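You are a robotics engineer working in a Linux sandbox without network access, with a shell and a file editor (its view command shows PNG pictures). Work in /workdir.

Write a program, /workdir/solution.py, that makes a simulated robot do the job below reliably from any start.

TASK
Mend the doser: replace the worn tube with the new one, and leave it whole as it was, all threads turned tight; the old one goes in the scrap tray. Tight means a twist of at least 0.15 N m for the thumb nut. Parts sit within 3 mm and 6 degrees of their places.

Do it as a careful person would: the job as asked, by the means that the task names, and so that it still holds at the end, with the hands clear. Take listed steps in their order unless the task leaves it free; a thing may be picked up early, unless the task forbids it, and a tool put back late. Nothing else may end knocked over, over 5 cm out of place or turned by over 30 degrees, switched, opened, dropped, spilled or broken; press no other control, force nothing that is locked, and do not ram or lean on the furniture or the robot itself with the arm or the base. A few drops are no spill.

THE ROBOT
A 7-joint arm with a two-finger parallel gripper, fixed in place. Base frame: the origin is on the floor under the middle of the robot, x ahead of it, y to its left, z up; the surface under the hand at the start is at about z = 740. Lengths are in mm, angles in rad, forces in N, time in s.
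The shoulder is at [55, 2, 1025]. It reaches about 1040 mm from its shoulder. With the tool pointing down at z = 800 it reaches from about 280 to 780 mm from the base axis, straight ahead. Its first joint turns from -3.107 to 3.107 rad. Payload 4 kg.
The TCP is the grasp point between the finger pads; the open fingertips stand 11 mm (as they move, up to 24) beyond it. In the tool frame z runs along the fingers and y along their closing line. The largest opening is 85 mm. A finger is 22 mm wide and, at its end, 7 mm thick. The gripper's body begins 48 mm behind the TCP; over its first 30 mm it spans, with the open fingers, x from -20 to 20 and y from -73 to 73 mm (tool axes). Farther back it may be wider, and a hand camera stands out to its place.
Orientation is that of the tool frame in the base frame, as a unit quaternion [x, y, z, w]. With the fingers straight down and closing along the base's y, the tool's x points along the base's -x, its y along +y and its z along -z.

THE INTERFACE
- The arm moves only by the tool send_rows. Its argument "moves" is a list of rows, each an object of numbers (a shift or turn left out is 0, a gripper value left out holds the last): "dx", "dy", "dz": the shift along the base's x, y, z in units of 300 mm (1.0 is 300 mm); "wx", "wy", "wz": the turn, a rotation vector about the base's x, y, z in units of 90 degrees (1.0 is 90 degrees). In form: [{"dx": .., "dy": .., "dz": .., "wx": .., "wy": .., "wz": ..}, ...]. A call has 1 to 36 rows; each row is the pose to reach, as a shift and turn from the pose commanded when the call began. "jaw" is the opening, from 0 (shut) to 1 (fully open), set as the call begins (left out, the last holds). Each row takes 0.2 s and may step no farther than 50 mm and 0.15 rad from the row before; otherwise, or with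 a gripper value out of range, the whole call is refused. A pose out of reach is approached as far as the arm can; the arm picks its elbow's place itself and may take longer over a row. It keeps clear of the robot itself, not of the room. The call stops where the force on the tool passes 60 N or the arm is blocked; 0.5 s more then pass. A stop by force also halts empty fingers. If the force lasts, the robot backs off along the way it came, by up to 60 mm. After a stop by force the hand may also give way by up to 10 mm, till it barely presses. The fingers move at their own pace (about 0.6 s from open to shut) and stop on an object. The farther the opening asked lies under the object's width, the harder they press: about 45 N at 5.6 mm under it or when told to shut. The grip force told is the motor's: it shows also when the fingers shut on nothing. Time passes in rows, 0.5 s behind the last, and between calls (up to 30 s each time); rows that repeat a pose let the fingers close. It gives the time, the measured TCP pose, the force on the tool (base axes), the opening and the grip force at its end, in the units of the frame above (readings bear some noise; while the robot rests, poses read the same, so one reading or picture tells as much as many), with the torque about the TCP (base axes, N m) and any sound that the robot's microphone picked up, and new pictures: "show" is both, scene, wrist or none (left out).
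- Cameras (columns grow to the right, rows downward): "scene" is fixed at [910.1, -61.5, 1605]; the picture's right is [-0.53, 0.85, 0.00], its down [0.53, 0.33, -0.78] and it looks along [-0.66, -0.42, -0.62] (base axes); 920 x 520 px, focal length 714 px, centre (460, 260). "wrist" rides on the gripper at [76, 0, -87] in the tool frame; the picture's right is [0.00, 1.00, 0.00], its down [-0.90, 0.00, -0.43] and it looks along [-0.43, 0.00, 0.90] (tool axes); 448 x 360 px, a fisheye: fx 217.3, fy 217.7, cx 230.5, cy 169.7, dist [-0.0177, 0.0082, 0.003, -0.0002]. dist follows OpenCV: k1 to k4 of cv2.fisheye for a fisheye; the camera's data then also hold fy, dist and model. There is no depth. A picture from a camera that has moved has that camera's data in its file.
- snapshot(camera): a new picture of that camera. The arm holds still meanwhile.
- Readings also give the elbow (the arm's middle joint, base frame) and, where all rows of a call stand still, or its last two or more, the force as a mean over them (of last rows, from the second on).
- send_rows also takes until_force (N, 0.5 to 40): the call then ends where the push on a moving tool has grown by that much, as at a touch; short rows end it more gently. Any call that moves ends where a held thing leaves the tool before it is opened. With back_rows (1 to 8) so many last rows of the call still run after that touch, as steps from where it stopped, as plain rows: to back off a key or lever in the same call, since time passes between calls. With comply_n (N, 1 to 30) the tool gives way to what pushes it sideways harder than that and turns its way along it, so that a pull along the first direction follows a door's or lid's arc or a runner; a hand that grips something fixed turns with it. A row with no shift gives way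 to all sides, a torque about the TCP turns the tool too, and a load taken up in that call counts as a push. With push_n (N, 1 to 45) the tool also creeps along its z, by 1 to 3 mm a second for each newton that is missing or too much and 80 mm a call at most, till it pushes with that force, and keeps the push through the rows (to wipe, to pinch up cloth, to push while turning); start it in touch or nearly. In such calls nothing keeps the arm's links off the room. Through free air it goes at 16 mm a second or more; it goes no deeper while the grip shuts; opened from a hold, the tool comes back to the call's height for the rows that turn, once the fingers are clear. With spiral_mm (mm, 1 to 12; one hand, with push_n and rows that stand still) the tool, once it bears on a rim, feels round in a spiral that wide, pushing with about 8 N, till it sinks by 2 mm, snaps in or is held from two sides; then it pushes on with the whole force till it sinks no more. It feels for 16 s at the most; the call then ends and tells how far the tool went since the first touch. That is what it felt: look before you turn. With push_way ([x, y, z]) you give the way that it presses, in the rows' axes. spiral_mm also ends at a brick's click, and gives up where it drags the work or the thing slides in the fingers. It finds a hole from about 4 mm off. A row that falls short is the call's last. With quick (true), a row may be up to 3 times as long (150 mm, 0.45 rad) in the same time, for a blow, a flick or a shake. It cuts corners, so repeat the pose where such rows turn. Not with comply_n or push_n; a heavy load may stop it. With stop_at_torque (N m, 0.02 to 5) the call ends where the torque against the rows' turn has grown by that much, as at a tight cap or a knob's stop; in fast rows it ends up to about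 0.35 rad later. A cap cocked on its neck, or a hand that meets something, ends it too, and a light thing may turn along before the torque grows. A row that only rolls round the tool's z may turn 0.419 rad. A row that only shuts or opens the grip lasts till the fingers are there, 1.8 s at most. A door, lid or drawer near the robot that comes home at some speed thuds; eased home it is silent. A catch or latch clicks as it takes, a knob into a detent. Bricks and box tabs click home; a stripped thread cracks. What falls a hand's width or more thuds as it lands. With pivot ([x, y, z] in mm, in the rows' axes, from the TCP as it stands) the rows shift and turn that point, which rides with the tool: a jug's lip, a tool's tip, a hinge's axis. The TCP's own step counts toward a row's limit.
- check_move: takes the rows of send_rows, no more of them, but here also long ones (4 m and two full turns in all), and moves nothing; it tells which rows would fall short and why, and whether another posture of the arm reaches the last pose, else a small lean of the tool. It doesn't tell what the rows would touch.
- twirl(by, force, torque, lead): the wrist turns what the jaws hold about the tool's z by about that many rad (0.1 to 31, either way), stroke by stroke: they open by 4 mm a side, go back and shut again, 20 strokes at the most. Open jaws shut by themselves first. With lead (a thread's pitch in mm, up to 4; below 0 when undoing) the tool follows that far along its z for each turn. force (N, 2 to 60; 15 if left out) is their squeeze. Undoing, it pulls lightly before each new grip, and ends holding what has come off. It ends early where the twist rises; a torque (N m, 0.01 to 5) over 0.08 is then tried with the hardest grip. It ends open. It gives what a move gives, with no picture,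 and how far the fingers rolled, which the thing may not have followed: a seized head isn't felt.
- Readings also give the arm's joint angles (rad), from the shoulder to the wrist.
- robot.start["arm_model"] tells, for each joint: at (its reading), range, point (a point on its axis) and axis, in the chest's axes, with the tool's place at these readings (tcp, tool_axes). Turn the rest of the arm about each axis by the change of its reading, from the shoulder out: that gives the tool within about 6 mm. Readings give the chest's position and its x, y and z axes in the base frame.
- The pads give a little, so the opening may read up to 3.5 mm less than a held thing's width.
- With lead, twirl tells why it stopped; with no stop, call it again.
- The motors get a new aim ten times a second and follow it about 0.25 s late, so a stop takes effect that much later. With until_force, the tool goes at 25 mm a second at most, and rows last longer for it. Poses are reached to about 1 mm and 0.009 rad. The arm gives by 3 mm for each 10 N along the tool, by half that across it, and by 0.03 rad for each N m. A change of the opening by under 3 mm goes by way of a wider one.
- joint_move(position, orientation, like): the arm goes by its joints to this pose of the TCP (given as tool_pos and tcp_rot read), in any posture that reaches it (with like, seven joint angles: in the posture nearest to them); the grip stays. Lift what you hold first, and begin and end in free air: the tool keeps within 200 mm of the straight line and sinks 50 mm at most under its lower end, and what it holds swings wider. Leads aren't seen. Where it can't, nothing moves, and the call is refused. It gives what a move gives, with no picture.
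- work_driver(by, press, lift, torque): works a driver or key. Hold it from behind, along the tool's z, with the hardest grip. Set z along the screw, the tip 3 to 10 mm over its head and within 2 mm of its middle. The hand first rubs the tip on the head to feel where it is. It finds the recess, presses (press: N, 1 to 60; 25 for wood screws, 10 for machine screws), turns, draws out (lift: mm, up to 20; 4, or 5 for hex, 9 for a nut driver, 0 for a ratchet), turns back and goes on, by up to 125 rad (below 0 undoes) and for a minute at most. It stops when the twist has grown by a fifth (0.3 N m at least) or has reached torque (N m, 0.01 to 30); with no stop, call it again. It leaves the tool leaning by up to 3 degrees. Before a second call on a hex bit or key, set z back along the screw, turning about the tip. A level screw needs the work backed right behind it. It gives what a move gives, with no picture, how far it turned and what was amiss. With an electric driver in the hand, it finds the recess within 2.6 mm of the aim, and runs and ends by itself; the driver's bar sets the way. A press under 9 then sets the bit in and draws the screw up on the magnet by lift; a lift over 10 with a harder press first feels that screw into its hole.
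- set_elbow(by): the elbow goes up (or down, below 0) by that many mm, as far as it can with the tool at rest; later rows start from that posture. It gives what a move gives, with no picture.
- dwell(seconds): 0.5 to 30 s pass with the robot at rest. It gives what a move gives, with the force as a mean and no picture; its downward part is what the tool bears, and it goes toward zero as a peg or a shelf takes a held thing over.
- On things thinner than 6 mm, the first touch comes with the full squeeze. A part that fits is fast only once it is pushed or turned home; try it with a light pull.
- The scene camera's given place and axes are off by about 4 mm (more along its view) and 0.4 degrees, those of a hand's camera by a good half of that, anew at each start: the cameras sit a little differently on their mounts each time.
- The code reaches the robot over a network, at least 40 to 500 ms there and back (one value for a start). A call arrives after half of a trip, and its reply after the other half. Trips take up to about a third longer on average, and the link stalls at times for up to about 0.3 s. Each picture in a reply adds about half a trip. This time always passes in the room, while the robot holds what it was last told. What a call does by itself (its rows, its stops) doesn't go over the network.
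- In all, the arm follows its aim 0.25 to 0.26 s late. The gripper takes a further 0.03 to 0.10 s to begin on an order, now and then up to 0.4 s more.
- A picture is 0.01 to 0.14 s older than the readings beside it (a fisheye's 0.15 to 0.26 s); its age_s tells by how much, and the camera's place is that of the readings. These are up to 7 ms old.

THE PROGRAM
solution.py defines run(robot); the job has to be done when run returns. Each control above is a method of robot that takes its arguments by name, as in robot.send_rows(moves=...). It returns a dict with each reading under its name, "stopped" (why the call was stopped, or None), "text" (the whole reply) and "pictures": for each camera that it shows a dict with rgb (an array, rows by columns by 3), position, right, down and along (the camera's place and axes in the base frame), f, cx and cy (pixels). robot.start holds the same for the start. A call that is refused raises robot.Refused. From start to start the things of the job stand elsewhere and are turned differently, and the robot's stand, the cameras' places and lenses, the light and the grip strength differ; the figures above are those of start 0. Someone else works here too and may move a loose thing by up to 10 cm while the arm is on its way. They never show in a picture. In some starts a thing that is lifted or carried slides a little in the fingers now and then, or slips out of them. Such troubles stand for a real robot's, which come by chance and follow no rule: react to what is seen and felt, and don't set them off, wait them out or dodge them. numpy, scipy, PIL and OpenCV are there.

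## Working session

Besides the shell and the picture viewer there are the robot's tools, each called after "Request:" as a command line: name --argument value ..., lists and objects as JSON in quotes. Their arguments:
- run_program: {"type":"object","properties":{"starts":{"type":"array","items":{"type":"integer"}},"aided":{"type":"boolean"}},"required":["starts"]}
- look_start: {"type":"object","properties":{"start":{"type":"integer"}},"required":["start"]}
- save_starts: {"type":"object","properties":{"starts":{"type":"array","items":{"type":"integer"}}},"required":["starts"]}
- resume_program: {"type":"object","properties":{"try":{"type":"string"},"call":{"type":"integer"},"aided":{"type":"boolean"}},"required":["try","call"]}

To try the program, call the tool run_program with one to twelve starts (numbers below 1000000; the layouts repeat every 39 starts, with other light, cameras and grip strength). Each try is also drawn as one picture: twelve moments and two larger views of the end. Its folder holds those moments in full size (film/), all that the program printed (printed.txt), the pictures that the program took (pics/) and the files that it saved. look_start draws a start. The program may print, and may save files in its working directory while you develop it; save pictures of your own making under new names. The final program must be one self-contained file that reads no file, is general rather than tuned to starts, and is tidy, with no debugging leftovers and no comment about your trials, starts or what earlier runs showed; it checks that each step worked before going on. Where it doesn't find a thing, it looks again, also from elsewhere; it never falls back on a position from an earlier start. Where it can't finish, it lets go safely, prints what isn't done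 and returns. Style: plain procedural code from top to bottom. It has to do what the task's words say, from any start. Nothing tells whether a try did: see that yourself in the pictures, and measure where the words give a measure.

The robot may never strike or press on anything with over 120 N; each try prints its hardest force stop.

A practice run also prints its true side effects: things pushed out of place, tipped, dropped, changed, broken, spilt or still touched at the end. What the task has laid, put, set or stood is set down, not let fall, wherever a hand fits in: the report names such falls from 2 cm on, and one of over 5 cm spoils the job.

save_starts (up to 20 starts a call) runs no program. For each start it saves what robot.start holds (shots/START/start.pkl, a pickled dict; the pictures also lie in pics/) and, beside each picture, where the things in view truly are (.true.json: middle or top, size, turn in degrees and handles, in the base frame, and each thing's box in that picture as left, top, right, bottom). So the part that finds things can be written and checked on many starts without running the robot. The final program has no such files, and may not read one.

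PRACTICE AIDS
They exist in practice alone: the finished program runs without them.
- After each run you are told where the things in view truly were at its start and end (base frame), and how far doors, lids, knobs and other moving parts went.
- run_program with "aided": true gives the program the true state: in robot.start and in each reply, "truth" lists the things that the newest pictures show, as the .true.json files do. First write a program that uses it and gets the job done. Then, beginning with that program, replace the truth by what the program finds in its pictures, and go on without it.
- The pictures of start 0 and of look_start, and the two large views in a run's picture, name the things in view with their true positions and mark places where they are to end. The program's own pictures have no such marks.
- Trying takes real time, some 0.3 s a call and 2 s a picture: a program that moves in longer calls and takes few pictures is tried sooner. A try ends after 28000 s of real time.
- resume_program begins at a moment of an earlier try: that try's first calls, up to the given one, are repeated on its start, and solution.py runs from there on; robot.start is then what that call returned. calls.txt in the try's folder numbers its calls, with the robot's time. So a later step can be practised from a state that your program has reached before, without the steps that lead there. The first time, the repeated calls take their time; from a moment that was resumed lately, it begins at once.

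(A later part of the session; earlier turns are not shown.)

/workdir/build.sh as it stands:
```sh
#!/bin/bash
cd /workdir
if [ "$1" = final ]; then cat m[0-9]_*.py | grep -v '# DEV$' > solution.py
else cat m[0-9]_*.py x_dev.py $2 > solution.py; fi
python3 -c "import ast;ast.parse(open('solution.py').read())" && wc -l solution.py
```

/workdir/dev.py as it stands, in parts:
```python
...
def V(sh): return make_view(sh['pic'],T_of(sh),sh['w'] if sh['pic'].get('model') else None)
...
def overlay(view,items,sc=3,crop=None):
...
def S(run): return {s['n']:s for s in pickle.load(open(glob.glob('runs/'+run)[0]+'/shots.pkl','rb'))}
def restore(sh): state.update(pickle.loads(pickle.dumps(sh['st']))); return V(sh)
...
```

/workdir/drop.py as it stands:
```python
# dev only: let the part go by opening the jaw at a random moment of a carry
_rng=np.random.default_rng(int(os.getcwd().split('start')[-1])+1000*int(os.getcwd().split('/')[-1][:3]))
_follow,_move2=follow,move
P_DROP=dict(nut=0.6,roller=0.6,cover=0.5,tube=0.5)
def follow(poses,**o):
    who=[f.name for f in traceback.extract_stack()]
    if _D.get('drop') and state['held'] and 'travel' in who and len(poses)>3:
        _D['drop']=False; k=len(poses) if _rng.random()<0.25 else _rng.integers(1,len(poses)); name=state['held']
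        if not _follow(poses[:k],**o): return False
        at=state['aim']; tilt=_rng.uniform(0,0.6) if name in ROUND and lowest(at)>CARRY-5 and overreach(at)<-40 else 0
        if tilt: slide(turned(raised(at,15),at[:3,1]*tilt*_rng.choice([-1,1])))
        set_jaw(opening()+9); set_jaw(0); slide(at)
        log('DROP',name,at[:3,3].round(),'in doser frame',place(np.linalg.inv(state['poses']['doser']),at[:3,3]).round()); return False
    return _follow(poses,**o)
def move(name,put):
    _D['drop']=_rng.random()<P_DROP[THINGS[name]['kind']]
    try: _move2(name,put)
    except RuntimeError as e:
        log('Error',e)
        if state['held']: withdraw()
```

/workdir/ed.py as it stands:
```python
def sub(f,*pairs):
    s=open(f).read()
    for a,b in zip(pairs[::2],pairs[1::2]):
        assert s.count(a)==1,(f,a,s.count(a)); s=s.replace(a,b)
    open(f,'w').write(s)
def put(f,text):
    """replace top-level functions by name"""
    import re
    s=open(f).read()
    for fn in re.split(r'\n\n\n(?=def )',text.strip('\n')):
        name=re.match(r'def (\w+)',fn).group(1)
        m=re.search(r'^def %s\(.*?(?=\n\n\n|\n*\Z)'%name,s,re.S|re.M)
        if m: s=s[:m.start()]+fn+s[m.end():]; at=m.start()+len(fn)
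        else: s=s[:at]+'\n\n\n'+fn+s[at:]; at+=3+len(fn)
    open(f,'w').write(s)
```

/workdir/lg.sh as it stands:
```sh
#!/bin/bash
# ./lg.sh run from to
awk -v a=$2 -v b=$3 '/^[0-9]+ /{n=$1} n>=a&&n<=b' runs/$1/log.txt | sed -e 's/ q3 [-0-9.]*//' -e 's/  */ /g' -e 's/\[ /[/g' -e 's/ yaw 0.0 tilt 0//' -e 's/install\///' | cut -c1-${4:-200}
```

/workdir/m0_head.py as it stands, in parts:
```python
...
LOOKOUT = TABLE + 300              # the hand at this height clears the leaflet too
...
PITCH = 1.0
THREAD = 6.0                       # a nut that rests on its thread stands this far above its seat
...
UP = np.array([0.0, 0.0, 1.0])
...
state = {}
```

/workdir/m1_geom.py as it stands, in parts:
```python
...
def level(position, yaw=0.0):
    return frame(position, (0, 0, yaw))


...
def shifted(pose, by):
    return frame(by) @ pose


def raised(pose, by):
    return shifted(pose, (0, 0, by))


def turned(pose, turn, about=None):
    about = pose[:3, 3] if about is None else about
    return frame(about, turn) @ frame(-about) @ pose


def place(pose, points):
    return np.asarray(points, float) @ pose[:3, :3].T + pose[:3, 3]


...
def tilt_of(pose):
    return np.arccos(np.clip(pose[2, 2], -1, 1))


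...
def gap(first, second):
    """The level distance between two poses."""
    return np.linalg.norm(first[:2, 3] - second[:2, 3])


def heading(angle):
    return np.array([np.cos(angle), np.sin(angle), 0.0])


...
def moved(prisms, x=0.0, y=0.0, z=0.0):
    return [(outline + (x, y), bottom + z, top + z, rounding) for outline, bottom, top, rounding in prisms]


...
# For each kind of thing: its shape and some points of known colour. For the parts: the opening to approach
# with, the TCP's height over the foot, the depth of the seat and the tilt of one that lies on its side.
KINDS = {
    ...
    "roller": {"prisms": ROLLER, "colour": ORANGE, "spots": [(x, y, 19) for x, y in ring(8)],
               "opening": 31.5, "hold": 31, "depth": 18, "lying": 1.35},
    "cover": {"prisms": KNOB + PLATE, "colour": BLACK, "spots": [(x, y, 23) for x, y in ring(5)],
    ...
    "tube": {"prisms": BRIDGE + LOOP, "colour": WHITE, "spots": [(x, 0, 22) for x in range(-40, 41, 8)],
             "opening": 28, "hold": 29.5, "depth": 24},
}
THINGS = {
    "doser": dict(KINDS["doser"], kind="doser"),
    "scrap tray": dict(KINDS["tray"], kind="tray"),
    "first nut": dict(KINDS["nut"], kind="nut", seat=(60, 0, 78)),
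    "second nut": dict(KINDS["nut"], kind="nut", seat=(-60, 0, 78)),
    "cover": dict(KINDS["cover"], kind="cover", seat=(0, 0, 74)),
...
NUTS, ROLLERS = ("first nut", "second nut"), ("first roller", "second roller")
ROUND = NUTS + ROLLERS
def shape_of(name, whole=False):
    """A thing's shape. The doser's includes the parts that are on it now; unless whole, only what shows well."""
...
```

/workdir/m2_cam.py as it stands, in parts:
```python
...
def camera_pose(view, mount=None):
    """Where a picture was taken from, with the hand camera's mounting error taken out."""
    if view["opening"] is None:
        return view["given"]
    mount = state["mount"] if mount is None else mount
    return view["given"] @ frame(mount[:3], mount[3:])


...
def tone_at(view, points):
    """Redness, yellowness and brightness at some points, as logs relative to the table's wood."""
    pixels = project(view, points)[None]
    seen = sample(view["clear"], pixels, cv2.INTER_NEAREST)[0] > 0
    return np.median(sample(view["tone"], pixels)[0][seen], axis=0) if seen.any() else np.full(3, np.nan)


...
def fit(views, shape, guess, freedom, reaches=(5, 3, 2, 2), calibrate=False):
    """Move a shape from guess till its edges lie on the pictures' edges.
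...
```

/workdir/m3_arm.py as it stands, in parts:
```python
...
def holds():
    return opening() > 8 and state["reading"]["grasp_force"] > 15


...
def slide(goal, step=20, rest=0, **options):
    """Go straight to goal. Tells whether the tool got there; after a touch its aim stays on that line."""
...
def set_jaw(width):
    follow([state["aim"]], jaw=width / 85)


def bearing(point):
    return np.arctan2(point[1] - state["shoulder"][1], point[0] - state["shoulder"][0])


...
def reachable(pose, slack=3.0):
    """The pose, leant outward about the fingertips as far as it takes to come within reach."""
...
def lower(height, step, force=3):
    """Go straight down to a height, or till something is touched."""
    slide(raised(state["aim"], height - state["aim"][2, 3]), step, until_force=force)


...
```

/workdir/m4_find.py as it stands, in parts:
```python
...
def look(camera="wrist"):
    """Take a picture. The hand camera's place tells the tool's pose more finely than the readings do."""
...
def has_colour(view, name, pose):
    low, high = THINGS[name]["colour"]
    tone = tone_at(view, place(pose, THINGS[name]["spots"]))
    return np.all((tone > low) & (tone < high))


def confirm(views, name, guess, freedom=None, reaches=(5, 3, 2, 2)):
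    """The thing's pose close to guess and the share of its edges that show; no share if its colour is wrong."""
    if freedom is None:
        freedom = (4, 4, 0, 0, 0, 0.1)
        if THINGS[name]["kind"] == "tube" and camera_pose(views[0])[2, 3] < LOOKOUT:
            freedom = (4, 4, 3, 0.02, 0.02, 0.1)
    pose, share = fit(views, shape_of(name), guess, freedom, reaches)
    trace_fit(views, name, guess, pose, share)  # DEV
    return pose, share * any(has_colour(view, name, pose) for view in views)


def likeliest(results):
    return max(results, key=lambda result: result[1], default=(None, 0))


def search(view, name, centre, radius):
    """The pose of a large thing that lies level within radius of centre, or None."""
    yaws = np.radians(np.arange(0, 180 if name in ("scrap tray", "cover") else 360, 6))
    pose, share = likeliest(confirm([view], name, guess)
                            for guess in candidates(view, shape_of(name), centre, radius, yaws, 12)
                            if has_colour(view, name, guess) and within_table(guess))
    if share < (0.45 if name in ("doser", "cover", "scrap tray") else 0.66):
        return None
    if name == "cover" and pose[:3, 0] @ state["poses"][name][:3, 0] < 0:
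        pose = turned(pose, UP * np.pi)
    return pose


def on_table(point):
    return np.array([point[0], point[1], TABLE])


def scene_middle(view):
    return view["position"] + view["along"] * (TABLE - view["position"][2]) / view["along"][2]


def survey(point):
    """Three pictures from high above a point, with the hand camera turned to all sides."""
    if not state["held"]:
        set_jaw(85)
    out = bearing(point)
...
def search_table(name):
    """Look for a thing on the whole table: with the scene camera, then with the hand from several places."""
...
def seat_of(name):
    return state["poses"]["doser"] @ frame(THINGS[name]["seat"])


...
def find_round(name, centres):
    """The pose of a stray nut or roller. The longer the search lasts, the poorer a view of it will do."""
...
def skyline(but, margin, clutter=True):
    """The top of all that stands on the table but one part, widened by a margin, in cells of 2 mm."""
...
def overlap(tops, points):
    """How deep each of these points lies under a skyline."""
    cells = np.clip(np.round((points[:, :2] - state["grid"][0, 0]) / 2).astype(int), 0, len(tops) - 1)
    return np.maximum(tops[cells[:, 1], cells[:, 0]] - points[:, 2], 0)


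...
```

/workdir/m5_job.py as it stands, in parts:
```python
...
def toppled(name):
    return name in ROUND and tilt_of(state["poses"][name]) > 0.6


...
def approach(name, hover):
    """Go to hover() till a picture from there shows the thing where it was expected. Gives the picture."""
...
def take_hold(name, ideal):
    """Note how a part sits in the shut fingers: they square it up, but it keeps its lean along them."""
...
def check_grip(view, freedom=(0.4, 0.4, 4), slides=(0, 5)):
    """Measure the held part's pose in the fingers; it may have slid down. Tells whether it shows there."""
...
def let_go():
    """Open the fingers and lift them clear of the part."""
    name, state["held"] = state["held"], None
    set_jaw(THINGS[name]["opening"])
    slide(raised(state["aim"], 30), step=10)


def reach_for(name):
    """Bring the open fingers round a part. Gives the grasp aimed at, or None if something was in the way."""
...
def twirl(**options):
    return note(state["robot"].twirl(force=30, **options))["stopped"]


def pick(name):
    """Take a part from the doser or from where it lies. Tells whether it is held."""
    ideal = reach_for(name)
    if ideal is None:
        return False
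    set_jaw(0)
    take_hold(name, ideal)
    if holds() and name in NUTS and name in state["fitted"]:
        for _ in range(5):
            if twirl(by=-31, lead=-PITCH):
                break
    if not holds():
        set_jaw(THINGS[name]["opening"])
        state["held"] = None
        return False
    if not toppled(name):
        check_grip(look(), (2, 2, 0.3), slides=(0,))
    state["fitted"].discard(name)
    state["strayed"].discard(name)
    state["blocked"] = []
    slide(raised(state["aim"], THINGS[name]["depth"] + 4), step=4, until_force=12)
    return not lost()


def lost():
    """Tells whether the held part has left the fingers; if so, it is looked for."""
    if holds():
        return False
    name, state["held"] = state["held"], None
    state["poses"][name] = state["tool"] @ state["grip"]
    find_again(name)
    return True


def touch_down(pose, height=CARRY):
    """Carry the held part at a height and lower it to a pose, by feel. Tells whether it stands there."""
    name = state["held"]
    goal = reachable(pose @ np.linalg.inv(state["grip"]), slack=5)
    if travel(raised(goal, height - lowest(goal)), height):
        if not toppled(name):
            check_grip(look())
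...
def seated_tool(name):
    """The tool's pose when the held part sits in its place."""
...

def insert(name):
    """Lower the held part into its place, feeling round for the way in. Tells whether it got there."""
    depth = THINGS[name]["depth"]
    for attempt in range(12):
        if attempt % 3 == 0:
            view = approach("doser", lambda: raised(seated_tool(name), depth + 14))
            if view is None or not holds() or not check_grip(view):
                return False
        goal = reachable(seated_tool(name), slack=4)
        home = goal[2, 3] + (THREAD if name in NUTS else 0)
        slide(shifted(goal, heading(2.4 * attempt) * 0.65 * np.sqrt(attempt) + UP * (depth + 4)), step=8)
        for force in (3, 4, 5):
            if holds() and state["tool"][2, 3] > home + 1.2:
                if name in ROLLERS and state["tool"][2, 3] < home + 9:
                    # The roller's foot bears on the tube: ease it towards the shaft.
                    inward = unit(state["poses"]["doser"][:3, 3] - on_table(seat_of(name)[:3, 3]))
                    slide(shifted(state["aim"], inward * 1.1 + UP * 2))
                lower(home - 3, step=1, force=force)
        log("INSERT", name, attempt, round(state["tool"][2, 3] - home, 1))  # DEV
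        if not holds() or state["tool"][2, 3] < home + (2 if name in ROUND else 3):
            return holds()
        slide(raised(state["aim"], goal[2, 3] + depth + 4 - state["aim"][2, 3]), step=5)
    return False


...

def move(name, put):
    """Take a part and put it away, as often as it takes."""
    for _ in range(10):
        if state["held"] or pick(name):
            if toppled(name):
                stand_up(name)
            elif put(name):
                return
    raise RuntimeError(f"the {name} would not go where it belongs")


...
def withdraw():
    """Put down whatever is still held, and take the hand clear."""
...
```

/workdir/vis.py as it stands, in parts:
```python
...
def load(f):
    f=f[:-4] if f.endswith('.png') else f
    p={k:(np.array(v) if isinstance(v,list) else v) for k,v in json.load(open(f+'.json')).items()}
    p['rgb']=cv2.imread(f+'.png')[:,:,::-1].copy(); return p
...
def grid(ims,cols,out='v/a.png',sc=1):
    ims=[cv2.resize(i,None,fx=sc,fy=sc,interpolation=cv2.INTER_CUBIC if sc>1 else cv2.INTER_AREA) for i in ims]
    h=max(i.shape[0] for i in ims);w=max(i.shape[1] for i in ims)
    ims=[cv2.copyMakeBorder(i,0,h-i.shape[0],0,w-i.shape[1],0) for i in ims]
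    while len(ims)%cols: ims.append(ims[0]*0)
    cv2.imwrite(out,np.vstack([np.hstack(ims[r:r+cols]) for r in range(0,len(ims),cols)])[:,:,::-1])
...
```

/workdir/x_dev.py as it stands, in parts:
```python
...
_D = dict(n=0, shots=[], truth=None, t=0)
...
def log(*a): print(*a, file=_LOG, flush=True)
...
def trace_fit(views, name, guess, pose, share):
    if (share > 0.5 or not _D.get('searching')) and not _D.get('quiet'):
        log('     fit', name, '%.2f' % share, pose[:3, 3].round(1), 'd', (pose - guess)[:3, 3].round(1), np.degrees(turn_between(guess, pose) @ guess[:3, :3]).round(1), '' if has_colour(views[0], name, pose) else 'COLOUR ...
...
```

```bash
cd /workdir && cat > e1.py <<'E'
from ed import *
put('m4_find.py','''
def confirm(views, name, guess, freedom=None, reaches=(5, 3, 2, 2)):
    """The thing's pose close to guess and the share of its edges that show; no share if its colour is wrong."""
    if freedom is None:
        near = camera_pose(views[0])[2, 3] < LOOKOUT
        may_lean = THINGS[name]["kind"] == "tube" or name == "cover" and name in state["strayed"]
        freedom = (4, 4, 3, 0.02, 0.02, 0.1) if near and may_lean else (4, 4, 0, 0, 0, 0.1)
    pose, share = fit(views, shape_of(name), guess, freedom, reaches)
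    trace_fit(views, name, guess, pose, share)  # DEV
    return pose, share * any(has_colour(view, name, pose) for view in views)


def see(view, name):
    """Update a thing's pose from a picture; it may have been moved. Tells whether it shows."""
    known, small = state["poses"][name], name in (*ROUND, "cover")
    enough = 0.62 if (small or name == "new tube") and name not in state["strayed"] else 0.5
    pose, share = confirm([view], name, known)
    if small and share < 0.75:
        pose, share = likeliest([(pose, share)] + [confirm([view], name, shifted(known, heading(way) * 5))
                                                   for way in range(6)])
    if share < enough:
        pose = None if small else search(view, name, known[:3, 3], 150)
    if pose is not None:
        state["poses"][name] = pose
    return pose is not None


def find_flat(views, name, centre):
    """The pose of the cover or a tube near centre: on the table, in its seat or leaning on something; or None."""
    def rated(guess, freedom=(4, 4, 6, 0.1, 0.1, 0.1)):
        pose, share = confirm(views, name, guess, freedom, (9, 6, 4, 3, 2, 2))
        return pose, share - np.mean(overlap(known, place(pose, waist)) > 3)

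    known, samples = skyline(name, 0, clutter=False), shape_of(name)["samples"]
    waist = np.column_stack([samples[:, :2], samples[:, 4:6].mean(1)])
    guesses = [seat_of(name)] + [search(view, name, centre, 260) for view in views]
    results = [rated(guess) for guess in guesses if guess is not None]
    leans = [np.zeros(3)] + [heading(way) * tilt for tilt in (0.35, 0.7) for way in np.radians(np.arange(0, 360, 45))]
    for lean, middle in itertools.product(leans, centre + np.outer((25, 55, 85), UP)):
        if likeliest(results)[1] < 0.72:
            leant = dict(views[1], given=turned(views[1]["given"], -lean, middle))
            if (guess := search(leant, name, middle, 110)) is not None:
                results.append(rated(turned(guess, lean, middle), (8, 8, 15, 0.2, 0.2, 0.1)))
    pose, share = likeliest(results)
    log("   FLAT %.2f" % share, pose[:3, 3].round(), "tilt %.0f" % np.degrees(tilt_of(pose)), _true(name, pose))  # DEV
    return pose if share > 0.57 else None


def find_again(name):
    """Look from above for a thing that is not where it was: round that place first, then to both sides."""
    last = on_table(state["poses"][name][:3, 3])
    centres = last + np.outer((0, 220, -220), np.cross(UP, heading(bearing(last))))
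    pose = find_round(name, centres) if name in ROUND else None
    for centre in centres:
        if pose is None and "seat" in THINGS[name]:
            pose = find_flat(survey(centre), name, last)
    state["poses"][name] = search_table(name) if pose is None else pose
    state["strayed"].add(name)
''')
put('m5_job.py','''
def pick(name):
    """Take a part from the doser or from where it lies. Tells whether it is held."""
    ideal = reach_for(name)
    if ideal is None:
        return False
    set_jaw(0)
    take_hold(name, ideal)
    if holds() and name in NUTS and name in state["fitted"]:
        for _ in range(5):
            if twirl(by=-31, lead=-PITCH):
                break
    if not holds():
        let_go()
        if name in state["fitted"] and not is_seated(look(), name, 2.5 + THREAD * (name in NUTS)):
            state["fitted"].remove(name)
            find_again(name)
        return False
    if not toppled(name):
        check_grip(look(), (2, 2, 0.3), slides=(0,))
    start = state["aim"]
    if not slide(raised(start, THINGS[name]["depth"] + 4), step=4, until_force=12) and holds():
        slide(start, step=2)
        let_go()
        if gap(state["poses"][name], seat_of(name)) < 4:
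            state["fitted"].add(name)
        return False
    state["fitted"].discard(name)
    state["strayed"].discard(name)
    state["blocked"] = []
    return not lost()


def insert(name):
    """Lower the held part into its place, feeling round for the way in. Tells whether it got there."""
    depth = THINGS[name]["depth"]
    for attempt in range(12):
        if attempt % 3 == 0:
            view = approach("doser", lambda: raised(seated_tool(name), depth + 14))
            if view is None or not holds() or not check_grip(view):
                return False
        goal = reachable(seated_tool(name), slack=4)
        home = goal[2, 3] + (THREAD if name in NUTS else 0)
        slide(shifted(goal, heading(2.4 * attempt) * 0.65 * np.sqrt(attempt) + UP * (depth + 4)), step=8)
        ease_home(name, home)
        log("INSERT", name, attempt, round(state["tool"][2, 3] - home, 1))  # DEV
        if not holds() or state["tool"][2, 3] < home + (2 if name in ROUND else 3):
            return holds()
        slide(raised(state["aim"], goal[2, 3] + depth + 4 - state["aim"][2, 3]), step=5)
    return False


def is_seated(view, name, play=2.5):
    """Whether a picture shows a part in its place on the doser."""
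    seat = seat_of(name)
    pose, share = confirm([view], name, seat, (1, 1, 3, 0, 0, 0 if name in ROUND else 0.03))
    return share > 0.58 and np.linalg.norm((pose - seat)[:3, 3]) < play
''')
sub('m5_job.py','def insert(name):','''def ease_home(name, home):
    """Lower the held part to a height. Where it catches just short of that, shift it along the row of studs."""
    along, eases = state["poses"]["doser"][:3, 0], list(THINGS[name].get("eases", ()))
    # A roller's foot bears on the tube, so it has to go towards the shaft.
    way = -np.sign(THINGS[name]["seat"][0])
    for force in (3, 4, 5, 5):
        if holds() and state["tool"][2, 3] > home + 1.2:
            if eases and state["tool"][2, 3] < home + 10:
                way = way or np.copysign(1, along @ state["reading"]["contact_force"])
                slide(shifted(state["aim"], along * way * eases.pop(0) + UP * 2))
            lower(home - 3, step=1, force=force)


def insert(name):''')
sub('m1_geom.py','"depth": 18, "lying": 1.35}','"depth": 18, "lying": 1.35, "eases": (1.1, 1.1)}','"hold": 29.5, "depth": 24}','"hold": 29.5, "depth": 24, "eases": (1.3, -2.6)}',
'''# with, the TCP's height over the foot, the depth of the seat and the tilt of one that lies on its side.''',
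'''# with, the TCP's height over the foot, the depth of the seat, the tilt of one that lies on its side and the
# sideways shifts that free one that catches.''')
sub('x_dev.py','''def move(name, put):''','''_ff = find_flat
def find_flat(*a):
    _D['quiet'] = True
    try: return _ff(*a)
    finally: _D['quiet'] = False
def move(name, put):''')
E
python3 e1.py && cat >> dev.py <<'E'
def _true(*a): return ''
E
cat > tf.py <<'E'
from dev import *
import time,sys
EP=pickle.load(open('ep.pkl','rb'))
for i,(run,name,st,E,x) in enumerate(EP):
    if name=='cover' or 'tube' in name:
        state.update(st); views=[V(s) for s in E[2:5]]; t0=time.time()
        p=find_flat(views,name,on_table(state['poses'][name][:3,3]))
        mid=(0,0,12) if name=='cover' else (0,40,10.5)
        print(i,name,x and x['tilt'],'%.0fs'%(time.time()-t0),p is not None and 'e%s t%.0f'%(x and round(np.linalg.norm(place(p,mid)-x['centre'])),np.degrees(tilt_of(p))),end=' | ',flush=True)
E
timeout 570 python3 tf.py; cat dr.py
```

```text
3 cover 0 6s e2 t0 | 6 new tube 4 5s e3 t4 | 9 cover 1 42s e3 t3 | 22 new tube 0 4s e3 t1 | 24 cover 0 43s e3 t3 | 29 cover None 3s eNone t0 | 35 cover 152 44s e4 t4 | 36 worn tube 22 5s e2 t21 | 37 new tube 10 5s e2 t8 | 39 cover 180 36s False | 42 cover 0 3s e1 t1 | 44 worn tube 0 39s e2 t3 | 46 cover 0 3s e1 t0 | 54 new tube 0 4s e1 t1 | 56 cover 16 37s e1 t21 | 57 cover 17 47s e0 t22 | 58 cover 0 4s e1 t0 | 64 cover None 6s eNone t20 | 65 worn tube None 4s eNone t14 | 67 cover 0 5s e2 t0 | import sys,re,glob,pickle,numpy as np
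for d in sorted(glob.glob('runs/%s_*'%sys.argv[1])):
    T=open(d+'/log.txt').read(); print('##',d[-3:],T.split('\n')[-2])
    for blk in T.split('== STEP ')[1:]:
        head=blk.split('\n')[0].split(); n0=int(head[-1]); calls=re.findall(r'^(\d+) ',blk,re.M)
        D=np.linalg.inv(pickle.load(open(d+'/state_%d.pkl'%n0,'rb'))[1]['poses']['doser'])
        m=re.search(r'DROP.*?\[(.*?)\].*\[(.*?)\]',blk); err=re.findall(r'Error.*',blk); ins=[l.split()[-1] for l in re.findall(r'INSERT.*',blk)]
        if not(m or err or len(ins)>2 or 'TRUTH' in blk): continue
        s='%s %s @%d+%d'%(head[0],head[-5],n0,len(calls))
        if m:
            at=np.array(m.group(1).split(),float); tr=[x for t in re.findall(r'TRUTH (.*)',blk[m.end():])[:2] for x in eval(t)]
            s+=' drop(%s)'%','.join('%d'%float(x) for x in m.group(2).split())
            if tr:
                x=min(tr,key=lambda x:np.linalg.norm(x[1][:2]-at[:2])); s+='->(%d,%d,%d)t%d'%(*(D@[*x[1],1])[:3],x[3])
        print(' ',s,'find',blk.count('TRUTH')//2,'reach',len(re.findall(r'pick/reach_for/set_jaw',blk)),'shut',blk.count('pick/set_jaw'),'ins',len(ins),ins[-1:] or '',err[0][6:60] if err else 'ok')
```

```bash
cd /workdir && python3 - <<'E'
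from ed import *
sub('drop.py',"P_DROP=dict(nut=0.6,roller=0.6,cover=0.5,tube=0.5)","P_DROP=dict(nut=0.3,roller=0.35,cover=0.3,tube=0.1); _D['limit']=3600",
'''    try: _move2(name,put)
    except RuntimeError as e:
        log('Error',e)
        if state['held']: withdraw()''','''    try: _move2(name,put)
    except RuntimeError as e:
        log('Error',e); raise''')
E
./build.sh dev drop.py
```

```text
1434 solution.py
```

Request:
run_program --starts '[300,301,302,304,307,308,312,313]' --aided true

```text
start 300: the program ran to its end; ended at 1083 s after 298 calls; force stops 0; side effects: none; picture: runs/020_start300/film.png
truly, at the start (base frame, mm): doser middle [133.0, -586.0, 784.0], turned -160.0 degrees; new tube middle [-153.0, -664.0, 754.0], turned -179.0 degrees; rotor middle [136.0, -595.0, 800.0], turned -160.0 degrees; pump cover middle [136.0, -595.0, 826.0], turned -160.0 degrees; roller middle [155.0, -588.0, 802.0], turned -160.0 degrees; roller middle [116.0, -602.0, 802.0], turned -160.0 degrees; thumb nut middle [192.0, -575.0, 827.0], turned -160.0 degrees; thumb nut middle [79.0, -615.0, 827.0], turned -160.0 degrees; worn tube middle [130.0, -579.0, 800.0], turned -160.0 degrees; scrap top [340.0, -701.0, 744.0], turned -177.0 degrees; pump barrel middle [0.0, -360.0, 791.0], turned -173.0 degrees; pump spring middle [-200.0, -400.0, 758.0], turned -168.0 degrees
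truly, at the end (base frame, mm): doser middle [133.0, -587.0, 784.0], turned -160.0 degrees; new tube middle [130.0, -579.0, 800.0], turned -160.0 degrees; rotor middle [136.0, -595.0, 800.0], turned -161.0 degrees; pump cover middle [446.0, -475.0, 752.0], turned -142.0 degrees; roller middle [232.0, -403.0, 749.0], turned -70.0 degrees; roller middle [223.0, -315.0, 749.0], turned -92.0 degrees; thumb nut middle [-21.0, -477.0, 749.0], turned 95.0 degrees; thumb nut middle [93.0, -421.0, 749.0], turned -152.0 degrees; worn tube middle [339.0, -703.0, 754.0], turned -177.0 degrees; scrap top [340.0, -701.0, 744.0], turned -177.0 degrees; glass cloth middle [-257.0, -927.0, 767.0], its own corners [[-300.0, -889.0, 741.0], [-386.0, -898.0, 746.0], [-285.0, -962.0, 741.0], [-140.0, -872.0, 751.0]], 17% lying open; blue spares tray middle [-153.0, -664.0, 744.0], turned -179.0 degrees
Stopped: the first roller is nowhere to be seen.
Not done: install the first roller, install the second roller, install the cover, install the first nut, install the second nut.

start 301: the program ran to its end; ended at 1091 s after 275 calls; force stops 0; side effects: dp scrap was pushed out of place; picture: runs/020_start301/film.png
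truly, at the start (base frame, mm): doser middle [101.0, -636.0, 784.0], turned 178.0 degrees; new tube middle [-57.0, -438.0, 750.0], turned 39.0 degrees; rotor middle [101.0, -645.0, 800.0], turned 178.0 degrees; pump cover middle [101.0, -645.0, 826.0], turned 178.0 degrees; roller middle [122.0, -646.0, 802.0], turned 178.0 degrees; roller middle [80.0, -645.0, 802.0], turned 178.0 degrees; thumb nut middle [161.0, -647.0, 827.0], turned 178.0 degrees; thumb nut middle [41.0, -643.0, 827.0], turned 178.0 degrees; worn tube middle [101.0, -628.0, 800.0], turned 178.0 degrees; scrap top [289.0, -645.0, 744.0], turned -169.0 degrees; pump barrel middle [-50.0, -310.0, 791.0], turned -173.0 degrees; scrap tray middle [289.0, -645.0, 752.0], turned -169.0 degrees
truly, at the end (base frame, mm): doser middle [101.0, -637.0, 784.0], turned 178.0 degrees; new tube middle [-57.0, -438.0, 750.0], turned 39.0 degrees; rotor middle [101.0, -646.0, 800.0], turned 178.0 degrees; pump cover middle [105.0, -625.0, 832.0], turned 159.0 degrees; roller middle [122.0, -646.0, 802.0], turned 178.0 degrees; roller middle [80.0, -645.0, 802.0], turned 178.0 degrees; thumb nut middle [314.0, -445.0, 749.0], turned -102.0 degrees; thumb nut middle [-68.0, -657.0, 749.0], turned 94.0 degrees; worn tube middle [101.0, -628.0, 800.0], turned 178.0 degrees; scrap top [227.0, -510.0, 771.0], turned 124.0 degrees; doser leaflet middle [82.0, -917.0, 873.0], turned -180.0 degrees; blue spares tray middle [-204.0, -644.0, 744.0], turned 174.0 degrees; glass cloth middle [-307.0, -877.0, 767.0], its own corners [[-350.0, -839.0, 741.0], [-436.0, -848.0, 746.0], [-335.0, -912.0, 741.0], [-190.0, -822.0, 751.0]], 17% lying open
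Stopped: the cover would not go where it belongs.
Not done: park the cover, park the first roller, park the second roller, scrap the worn tube, install the new tube, install the first roller, install the second roller, install the cover, install the first nut, install the second nut.

start 302: the program ran to its end; ended at 492 s after 124 calls; force stops 0; side effects: none; picture: runs/020_start302/film.png
truly, at the start (base frame, mm): doser middle [120.0, -553.0, 784.0], turned 158.0 degrees; new tube middle [-140.0, -651.0, 754.0], turned 75.0 degrees; rotor middle [117.0, -561.0, 800.0], turned 158.0 degrees; pump cover middle [117.0, -561.0, 826.0], turned 158.0 degrees; roller middle [136.0, -569.0, 802.0], turned 158.0 degrees; roller middle [97.0, -553.0, 802.0], turned 158.0 degrees; thumb nut middle [172.0, -584.0, 827.0], turned 158.0 degrees; thumb nut middle [61.0, -538.0, 827.0], turned 158.0 degrees; worn tube middle [123.0, -545.0, 800.0], turned 158.0 degrees; scrap top [348.0, -620.0, 744.0], turned 176.0 degrees; pump barrel middle [0.0, -360.0, 791.0], turned -173.0 degrees; scrap tray middle [348.0, -620.0, 752.0], turned 176.0 degrees
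truly, at the end (base frame, mm): doser middle [120.0, -553.0, 784.0], turned 158.0 degrees; new tube middle [-140.0, -651.0, 754.0], turned 75.0 degrees; rotor middle [116.0, -561.0, 800.0], turned 158.0 degrees; pump cover middle [116.0, -561.0, 826.0], turned 158.0 degrees; roller middle [136.0, -569.0, 802.0], turned 158.0 degrees; roller middle [97.0, -553.0, 802.0], turned 158.0 degrees; thumb nut middle [172.0, -584.0, 827.0], turned 158.0 degrees; thumb nut middle [262.0, -552.0, 753.0], turned -129.0 degrees; worn tube middle [123.0, -545.0, 800.0], turned 158.0 degrees; scrap top [348.0, -620.0, 744.0], turned 176.0 degrees; scrap tray middle [348.0, -620.0, 752.0], turned 176.0 degrees
Stopped: the first nut would not go where it belongs.
Not done: park the first nut, park the second nut, park the cover, park the first roller, park the second roller, scrap the worn tube, install the new tube, install the first roller, install the second roller, install the cover, install the first nut, install the second nut.

start 304: the program ran to its end; ended at 1921 s after 574 calls; force stops 0; side effects: dp worn was dropped, not set down; picture: runs/020_start304/film.png
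truly, at the start (base frame, mm): doser middle [381.0, -424.0, 784.0], turned -144.0 degrees; new tube middle [286.0, -620.0, 754.0], turned -75.0 degrees; rotor middle [386.0, -431.0, 800.0], turned -144.0 degrees; pump cover middle [386.0, -431.0, 826.0], turned -144.0 degrees; roller middle [403.0, -419.0, 802.0], turned -144.0 degrees; roller middle [369.0, -444.0, 802.0], turned -144.0 degrees; thumb nut middle [435.0, -396.0, 827.0], turned -144.0 degrees; thumb nut middle [338.0, -466.0, 827.0], turned -144.0 degrees; worn tube middle [376.0, -417.0, 800.0], turned -144.0 degrees; scrap top [626.0, -281.0, 744.0], turned -135.0 degrees; pump spring middle [71.0, -495.0, 758.0], turned -123.0 degrees; pump barrel middle [184.0, -325.0, 791.0], turned -128.0 degrees; blue spares tray middle [285.0, -628.0, 744.0], turned -147.0 degrees
truly, at the end (base frame, mm): doser middle [381.0, -424.0, 784.0], turned -144.0 degrees; new tube middle [376.0, -418.0, 800.0], turned -144.0 degrees; rotor middle [387.0, -431.0, 800.0], turned -143.0 degrees; pump cover middle [374.0, -204.0, 752.0], turned -124.0 degrees; roller middle [403.0, -419.0, 804.0], turned -143.0 degrees; roller middle [370.0, -444.0, 802.0], turned -167.0 degrees; thumb nut middle [572.0, -449.0, 749.0], turned 129.0 degrees; thumb nut middle [195.0, -466.0, 749.0], turned 121.0 degrees; worn tube middle [615.0, -272.0, 754.0], turned -135.0 degrees; scrap top [626.0, -281.0, 744.0], turned -135.0 degrees; glass cloth middle [404.0, -907.0, 766.0], its own corners [[346.0, -912.0, 741.0], [291.0, -978.0, 746.0], [408.0, -952.0, 741.0], [464.0, -784.0, 741.0]], 18% lying open; doser leaflet middle [687.0, -667.0, 873.0], turned -136.0 degrees; blue spares tray middle [285.0, -628.0, 744.0], turned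 -147.0 degrees
Stopped: the second roller would not go where it belongs.
Not done: install the second roller, install the cover, install the first nut, install the second nut.

start 307: the program ran to its end; ended at 1514 s after 321 calls; force stops 0; side effects: none; picture: runs/020_start307/film.png
truly, at the start (base frame, mm): doser middle [-6.0, -559.0, 784.0], turned 174.0 degrees; new tube middle [-170.0, -443.0, 750.0], turned -6.0 degrees; rotor middle [-7.0, -568.0, 800.0], turned 174.0 degrees; pump cover middle [-7.0, -568.0, 826.0], turned 174.0 degrees; roller middle [14.0, -570.0, 802.0], turned 174.0 degrees; roller middle [-28.0, -566.0, 802.0], turned 174.0 degrees; thumb nut middle [53.0, -574.0, 827.0], turned 174.0 degrees; thumb nut middle [-67.0, -562.0, 827.0], turned 174.0 degrees; worn tube middle [-5.0, -551.0, 800.0], turned 174.0 degrees; scrap top [264.0, -579.0, 744.0], turned -179.0 degrees; pump barrel middle [-50.0, -310.0, 791.0], turned -173.0 degrees; pump spring middle [-250.0, -350.0, 758.0], turned -168.0 degrees; blue spares tray middle [-194.0, -657.0, 744.0], turned 169.0 degrees
truly, at the end (base frame, mm): doser middle [-6.0, -560.0, 784.0], turned 175.0 degrees; new tube middle [-5.0, -552.0, 800.0], turned 175.0 degrees; rotor middle [-7.0, -569.0, 800.0], turned 174.0 degrees; pump cover middle [-6.0, -569.0, 826.0], turned 175.0 degrees; roller middle [13.0, -571.0, 802.0], turned 177.0 degrees; roller middle [-27.0, -567.0, 802.0], turned 175.0 degrees; thumb nut middle [53.0, -574.0, 827.0], turned -178.0 degrees; thumb nut middle [-66.0, -563.0, 827.0], turned -139.0 degrees; worn tube middle [263.0, -579.0, 754.0], turned 1.0 degrees; scrap top [264.0, -579.0, 744.0], turned -179.0 degrees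; scrap tray middle [264.0, -579.0, 752.0], turned -179.0 degrees; pump barrel middle [-50.0, -310.0, 791.0], turned -173.0 degrees; doser leaflet middle [70.0, -905.0, 873.0], turned 180.0 degrees; blue spares tray middle [-194.0, -657.0, 744.0], turned 169.0 degrees

start 308: the program ran to its end; ended at 1714 s after 444 calls; force stops 0; side effects: none; picture: runs/020_start308/film.png
truly, at the start (base frame, mm): doser middle [450.0, 39.0, 784.0], turned -13.0 degrees; new tube middle [605.0, -161.0, 754.0], turned -92.0 degrees; rotor middle [452.0, 48.0, 800.0], turned -13.0 degrees; pump cover middle [452.0, 48.0, 826.0], turned -13.0 degrees; roller middle [431.0, 53.0, 802.0], turned -13.0 degrees; roller middle [472.0, 43.0, 802.0], turned -13.0 degrees; thumb nut middle [393.0, 62.0, 827.0], turned -13.0 degrees; thumb nut middle [510.0, 35.0, 827.0], turned -13.0 degrees; worn tube middle [448.0, 31.0, 800.0], turned -13.0 degrees; scrap top [573.0, 292.0, 744.0], turned -71.0 degrees; pump barrel middle [310.0, 0.0, 791.0], turned -83.0 degrees; scrap tray middle [573.0, 292.0, 752.0], turned -71.0 degrees; pump spring middle [350.0, -200.0, 758.0], turned -78.0 degrees; blue spares tray middle [604.0, -161.0, 744.0], turned -92.0 degrees
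truly, at the end (base frame, mm): doser middle [450.0, 39.0, 784.0], turned -13.0 degrees; new tube middle [449.0, 31.0, 800.0], turned -14.0 degrees; rotor middle [453.0, 48.0, 800.0], turned -13.0 degrees; pump cover middle [453.0, 48.0, 826.0], turned -13.0 degrees; roller middle [433.0, 53.0, 802.0], turned -10.0 degrees; roller middle [473.0, 43.0, 802.0], turned 75.0 degrees; thumb nut middle [394.0, 62.0, 827.0], turned -19.0 degrees; thumb nut middle [511.0, 34.0, 827.0], turned -27.0 degrees; worn tube middle [571.0, 293.0, 754.0], turned 108.0 degrees; scrap top [573.0, 292.0, 744.0], turned -71.0 degrees; pump barrel middle [310.0, 0.0, 791.0], turned -83.0 degrees; pump spring middle [350.0, -200.0, 758.0], turned -78.0 degrees; scrap tray middle [573.0, 292.0, 752.0], turned -71.0 degrees; blue spares tray middle [604.0, -161.0, 744.0], turned -92.0 degrees

start 312: the program ran to its end; ended at 1242 s after 410 calls; force stops 0; side effects: none; picture: runs/020_start312/film.png
truly, at the start (base frame, mm): doser middle [59.0, -646.0, 784.0], turned 153.0 degrees; new tube middle [-149.0, -622.0, 754.0], turned -167.0 degrees; rotor middle [55.0, -654.0, 800.0], turned 153.0 degrees; pump cover middle [55.0, -654.0, 826.0], turned 153.0 degrees; roller middle [74.0, -663.0, 802.0], turned 153.0 degrees; roller middle [36.0, -644.0, 802.0], turned 153.0 degrees; thumb nut middle [108.0, -681.0, 827.0], turned 153.0 degrees; thumb nut middle [2.0, -626.0, 827.0], turned 153.0 degrees; worn tube middle [63.0, -638.0, 800.0], turned 153.0 degrees; scrap top [351.0, -653.0, 744.0], turned 178.0 degrees; pump barrel middle [0.0, -310.0, 791.0], turned -173.0 degrees; pump spring middle [-200.0, -350.0, 758.0], turned -168.0 degrees;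 blue spares tray middle [-149.0, -621.0, 744.0], turned -167.0 degrees
truly, at the end (base frame, mm): doser middle [59.0, -646.0, 784.0], turned 153.0 degrees; new tube middle [62.0, -638.0, 800.0], turned 153.0 degrees; rotor middle [55.0, -653.0, 800.0], turned 150.0 degrees; pump cover middle [139.0, -433.0, 752.0], turned -169.0 degrees; roller middle [276.0, -469.0, 749.0], turned -71.0 degrees; roller middle [37.0, -643.0, 802.0], turned -161.0 degrees; thumb nut middle [-78.0, -446.0, 749.0], turned 147.0 degrees; thumb nut middle [-4.0, -462.0, 749.0], turned 113.0 degrees; worn tube middle [351.0, -654.0, 754.0], turned 179.0 degrees; scrap top [351.0, -653.0, 744.0], turned 178.0 degrees; glass cloth middle [-257.0, -877.0, 767.0], its own corners [[-300.0, -839.0, 741.0], [-386.0, -848.0, 746.0], [-285.0, -912.0, 741.0], [-140.0, -822.0, 751.0]], 17% lying open; blue spares tray middle [-149.0, -622.0, 744.0], turned -167.0 degrees; box of nitrile gloves middle [-800.0, -780.0, 981.0], turned 0.0 degrees; box of nitrile gloves middle [-800.0, -920.0, 981.0], turned 0.0 degrees
Stopped: the first roller is nowhere to be seen.
Not done: install the first roller, install the second roller, install the cover, install the first nut, install the second nut.

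start 313: the program ran to its end; ended at 2395 s after 805 calls; force stops 0; side effects: none; picture: runs/020_start313/film.png
truly, at the start (base frame, mm): doser middle [116.0, -580.0, 784.0], turned 166.0 degrees; new tube middle [-89.0, -723.0, 754.0], turned 177.0 degrees; rotor middle [114.0, -589.0, 800.0], turned 166.0 degrees; pump cover middle [114.0, -589.0, 826.0], turned 166.0 degrees; roller middle [134.0, -594.0, 802.0], turned 166.0 degrees; roller middle [94.0, -584.0, 802.0], turned 166.0 degrees; thumb nut middle [172.0, -603.0, 827.0], turned 166.0 degrees; thumb nut middle [56.0, -574.0, 827.0], turned 166.0 degrees; worn tube middle [118.0, -572.0, 800.0], turned 166.0 degrees; scrap top [358.0, -668.0, 744.0], turned -178.0 degrees; pump spring middle [-150.0, -450.0, 758.0], turned -168.0 degrees; pump barrel middle [50.0, -410.0, 791.0], turned -173.0 degrees; blue spares tray middle [-89.0, -722.0, 744.0], turned 177.0 degrees
truly, at the end (base frame, mm): doser middle [121.0, -583.0, 784.0], turned 163.0 degrees; new tube middle [123.0, -575.0, 800.0], turned 164.0 degrees; rotor middle [118.0, -591.0, 800.0], turned 169.0 degrees; pump cover middle [294.0, -439.0, 752.0], turned -152.0 degrees; roller middle [140.0, -596.0, 802.0], turned 75.0 degrees; roller middle [98.0, -587.0, 802.0], turned -64.0 degrees; thumb nut middle [156.0, -420.0, 749.0], turned 88.0 degrees; thumb nut middle [-60.0, -523.0, 749.0], turned 57.0 degrees; worn tube middle [360.0, -670.0, 754.0], turned -178.0 degrees; scrap top [358.0, -668.0, 744.0], turned -178.0 degrees; pump barrel middle [50.0, -410.0, 791.0], turned -173.0 degrees; scrap tray middle [358.0, -668.0, 752.0], turned -178.0 degrees; blue spares tray middle [-89.0, -722.0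, 744.0], turned 177.0 degrees; pump spring middle [-150.0, -450.0, 758.0], turned -168.0 degrees
Stopped: the second roller would not go where it belongs.
Not done: install the second roller, install the cover, install the first nut, install the second nut.
```

```bash
cd /workdir; python3 dr.py 020
```

```text
## 300 real 1075
  0 nut @19+70 find 1 reach 3 shut 3 ins 0  ok
  7 roller @204+95 find 1 reach 1 shut 0 ins 0  the first roller is nowhere to be seen
## 301 real 1199
  1 nut @46+70 drop(-203,-207,138)->(-157,-108,9)t0 find 1 reach 5 shut 2 ins 0  ok
  2 cover @115+161 find 3 reach 10 shut 1 ins 0  the cover would not go where it belongs
## 302 real 639
  0 nut @19+106 drop(-4,-178,139)->(-131,-63,13)t90 find 2 reach 10 shut 1 ins 0  the first nut would not go where it belongs
## 304 real 1675
  1 nut @47+74 drop(-103,66,138)->(-55,78,9)t180 find 1 reach 3 shut 3 ins 0  ok
  5 tube @168+40 drop(-272,-30,144)->(-280,18,14)t0 find 1 reach 2 shut 2 ins 0  ok
  7 roller @224+63 drop(6,-142,141)->(-30,-100,11)t78 find 1 reach 3 shut 3 ins 1 ['-0.2'] ok
  8 roller @286+289 drop(-22,0,116)->(-20,0,64)t5 find 3 reach 10 shut 10 ins 0  the second roller would not go where it belongs
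## 307 real 1536
  2 cover @57+38 drop(-119,-204,142)->(-117,-206,12)t0 find 1 reach 2 shut 2 ins 0  ok
  10 nut @208+93 drop(56,-12,138)->(235,-133,9)t180 find 1 reach 3 shut 3 ins 1 ['-1.7'] ok
## 308 real 1675
  3 roller @82+102 drop(160,101,141)->(193,118,9)t180 find 2 reach 4 shut 4 ins 0  ok
  6 tube @219+86 find 0 reach 3 shut 3 ins 6 ['-0.1'] ok
  7 roller @304+34 find 1 reach 1 shut 1 ins 1 ['0.3'] ok
  8 roller @337+45 drop(-59,140,120)->(-59,139,9)t0 find 1 reach 2 shut 2 ins 1 ['0.4'] ok
## 312 real 1281
  0 nut @19+47 drop(91,-52,139)->(100,-39,9)t0 find 1 reach 2 shut 2 ins 0  ok
  1 nut @65+47 drop(88,-67,140)->(160,-71,9)t0 find 1 reach 2 shut 2 ins 0  ok
  3 roller @127+68 drop(-57,-113,142)->(-19,0,62)t0 find 1 reach 3 shut 3 ins 0  ok
  4 roller @194+71 drop(-30,-30,141)->(-1,-33,59)t180 find 1 reach 3 shut 3 ins 0  ok
  6 tube @282+39 drop(0,-58,119)->(0,-17,64)t5 find 1 reach 2 shut 2 ins 1 ['-0.3'] ok
  7 roller @320+91 drop(20,0,115)->(20,-1,62)t0 find 1 reach 1 shut 1 ins 0  the first roller is nowhere to be seen
## 313 real 2009
  3 roller @73+108 drop(243,17,141)->(331,-113,11)t78 find 2 reach 5 shut 5 ins 0  ok
  4 roller @180+71 drop(115,-59,142)->(50,-133,9)t180 find 1 reach 3 shut 3 ins 0  ok
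  6 tube @268+31 find 0 reach 1 shut 1 ins 3 ['-0.6'] ok
  8 roller @315+491 drop(-21,0,117)->(-21,0,65)t6 find 8 reach 10 shut 4 ins 0  the second roller would not go where it belongs
```

```bash
cd /workdir && ./lg.sh 020_start300 205 298 190 | grep -E 'patches|STANCE|TRUTH|approach/travel' | head -60; python3 - <<'E'
import pickle
st=pickle.load(open('/workdir/runs/020_start300/state_204.pkl','rb'))[1]
print({k:v[:3,3].round().tolist() for k,v in st['poses'].items()}); print(st['table'].reshape(-1,2).round().tolist())
E
```

```text
206 pick/reach_for/approach/travel t823 [160.2, -390.0, 807.2] F [0 0 0] w 31.9 q7 0.2 
 TRUTH [('roller', [232.0, -403.0, 749.0], -70.0, 0), ('roller', [223.0, -315.0, 749.0], -92.0, 0)]
 TRUTH [('roller', [232.0, -403.0, 749.0], -70.0, 0), ('roller', [223.0, -315.0, 749.0], -92.0, 0)]
patches [(0.24, [217.0, -321.0, 740.0]), (0.09, [55.0, -531.0, 740.0]), (0.09, [-53.0, -399.0, 740.0])]
patches [(0.21, [220.0, -321.0, 740.0])]
 STANCE 0.47 [218. -319. 759.] tilt 180 err [-5.1 -3.7 0.3]
patches [(0.29, [-29.0, -399.0, 740.0])]
 STANCE 0.00 [52. -532. 759.] tilt 180 err [-180.3 -128.8 0.4]
patches []
 STANCE 0.00 [-50. -399. 759.] tilt 180 err [-281.8 3.5 0.7]
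patches []
 STANCE 0.35 [349. -591. 748.] tilt 77 err [109.8 -193.7 1.4]
patches []
 STANCE 0.30 [282. -593. 749.] tilt 77 err [57. -195.7 1.6]
patches []
 STANCE 0.00 [-152. -183. 759.] tilt 180 err [-375.1 132.2 0.7]
patches [(0.42, [226.0, -321.0, 740.0]), (0.14, [169.0, -486.0, 740.0]), (0.13, [-143.0, -132.0, 740.0])]
patches [(0.26, [217.0, -324.0, 740.0]), (0.09, [292.0, -597.0, 740.0])]
 STANCE 0.00 [169. -489. 759.] tilt 180 err [-63.2 -85.9 0.5]
patches [(0.08, [-80.0, -204.0, 740.0]), (0.07, [-299.0, -210.0, 740.0]), (0.05, [-170.0, -207.0, 740.0])]
 STANCE 0.00 [-140. -134. 760.] tilt 180 err [-363. 181.3 1.1]
patches [(0.28, [-26.0, -396.0, 740.0])]
 STANCE 0.00 [92. -517. 760.] tilt 175 err [-140.2 -113.1 1.3]
patches []
 STANCE 0.00 [-374. -127. 759.] tilt 180 err [-597.1 188.1 0.4]
patches []
 STANCE 0.00 [-32. -357. 759.] tilt 180 err [-255.1 -41.8 0.5]
patches []
 STANCE 0.37 [312. -591. 748.] tilt 77 err [96.5 -281.9 1.5]
patches [(0.2, [223.0, -321.0, 740.0]), (0.09, [-209.0, -207.0, 740.0]), (0.05, [-386.0, -138.0, 740.0])]
patches []
 STANCE 0.00 [-209. -209. 759.] tilt 180 err [-431.8 105.6 0. ]
patches []
 STANCE 0.00 [-385. -137. 759.] tilt 180 err [-607.9 178. 0.6]
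patches []
 STANCE 0.49 [-291. -863. 749.] tilt 78 err [-532.4 -459.8 1.6]
{'doser': [136.0, -594.0, 740.0], 'new tube': [-152.0, -626.0, 742.0], 'scrap tray': [339.0, -701.0, 740.0], 'first nut': [92.0, -420.0, 740.0], 'second nut': [-21.0, -476.0, 740.0], 'cover': [446.0, -475.0, 740.0], 'first roller': [159.0, -390.0, 740.0], 'second roller': [232.0, -402.0, 740.0], 'worn tube': [336.0, -662.0, 744.0]}
[[663.0, -228.0], [657.0, -222.0], [-339.0, -66.0], [-345.0, -84.0], [-393.0, -240.0], [-393.0, -1044.0], [-369.0, -1050.0], [465.0, -1056.0], [663.0, -1056.0]]
```

```bash
cd /workdir && cat vis.py | head -40; cat > t.py <<'E'
from dev import *
s=S('020_start300'); ks=[k for k in s if k>205 and 'side_views' in s[k]['who']][:2]
print(ks); ims=[]
for k in ks:
    v=restore(s[k]); P=level((223,-315,740)); print(s[k]['p'],confirm([v],'first roller',P)[1],tone_at(v,place(P,THINGS['first roller']['spots'])))
    ims.append(overlay(v,[(shape_of('first roller'),P)],2))
grid(ims,2)
E
python3 t.py
```

```text
import numpy as np, cv2, json
def load(f):
    f=f[:-4] if f.endswith('.png') else f
    p={k:(np.array(v) if isinstance(v,list) else v) for k,v in json.load(open(f+'.json')).items()}
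    p['rgb']=cv2.imread(f+'.png')[:,:,::-1].copy(); return p
def proj(p,X):
    v=(X-p['position'])@np.array([p['right'],p['down'],p['along']]).T
    if p.get('model')=='fisheye':
        r=np.hypot(v[...,0],v[...,1])+1e-9; t=np.arctan2(r,v[...,2]); k=p['dist']
        s=t*(1+k[0]*t**2+k[1]*t**4+k[2]*t**6+k[3]*t**8)/r
    else: s=1/v[...,2]
    return np.stack([p['cx']+p['f']*s*v[...,0],p['cy']+p.get('fy',p['f'])*s*v[...,1]],-1)
def ortho(p,c,a,z,xr,yr,s=4,grid=10):
    xs=np.arange(xr[0],xr[1],1/s); ys=np.arange(yr[1],yr[0],-1/s)
    X,Y=np.meshgrid(xs,ys)
    W=np.stack([c[0]+X*np.cos(a)-Y*np.sin(a),c[1]+X*np.sin(a)+Y*np.cos(a),X*0+z],-1)
    uv=proj(p,W).astype(np.float32)
    im=cv2.remap(p['rgb'][:,:,::-1].copy(),uv[...,0],uv[...,1],cv2.INTER_CUBIC)
    im=(255*(im/255.)**0.6).astype(np.uint8)
    if grid:
        for x in range(int(np.ceil(xr[0]/grid))*grid,xr[1],grid):
            for y in range(int(np.ceil(yr[0]/grid))*grid,yr[1],grid):
                cv2.circle(im,(int((x-xr[0])*s),int((yr[1]-y)*s)),1,(0,255,0) if x%50 or y%50 else (0,0,255),-1)
    return im
import pickle,glob
def data(pat='runs/012_*'):
    return {int(d.split('start')[-1]):pickle.load(open(d+'/shots.pkl','rb')) for d in sorted(glob.glob(pat))}
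def grid(ims,cols,out='v/a.png',sc=1):
    ims=[cv2.resize(i,None,fx=sc,fy=sc,interpolation=cv2.INTER_CUBIC if sc>1 else cv2.INTER_AREA) for i in ims]
    h=max(i.shape[0] for i in ims);w=max(i.shape[1] for i in ims)
    ims=[cv2.copyMakeBorder(i,0,h-i.shape[0],0,w-i.shape[1],0) for i in ims]
    while len(ims)%cols: ims.append(ims[0]*0)
    cv2.imwrite(out,np.vstack([np.hstack(ims[r:r+cols]) for r in range(0,len(ims),cols)])[:,:,::-1])
def lab(im,t):
    im=np.ascontiguousarray(im); cv2.putText(im,str(t),(5,15),0,0.5,(255,255,0),1); return im
[219, 221]
[ 197.1 -319.4  871.1] 0.7349397590361446 [0.06371783 0.21873999 0.04920585]
[ 212.3 -340.5  869.6] 0.0 [0.00353717 0.08748865 0.07107519]
```

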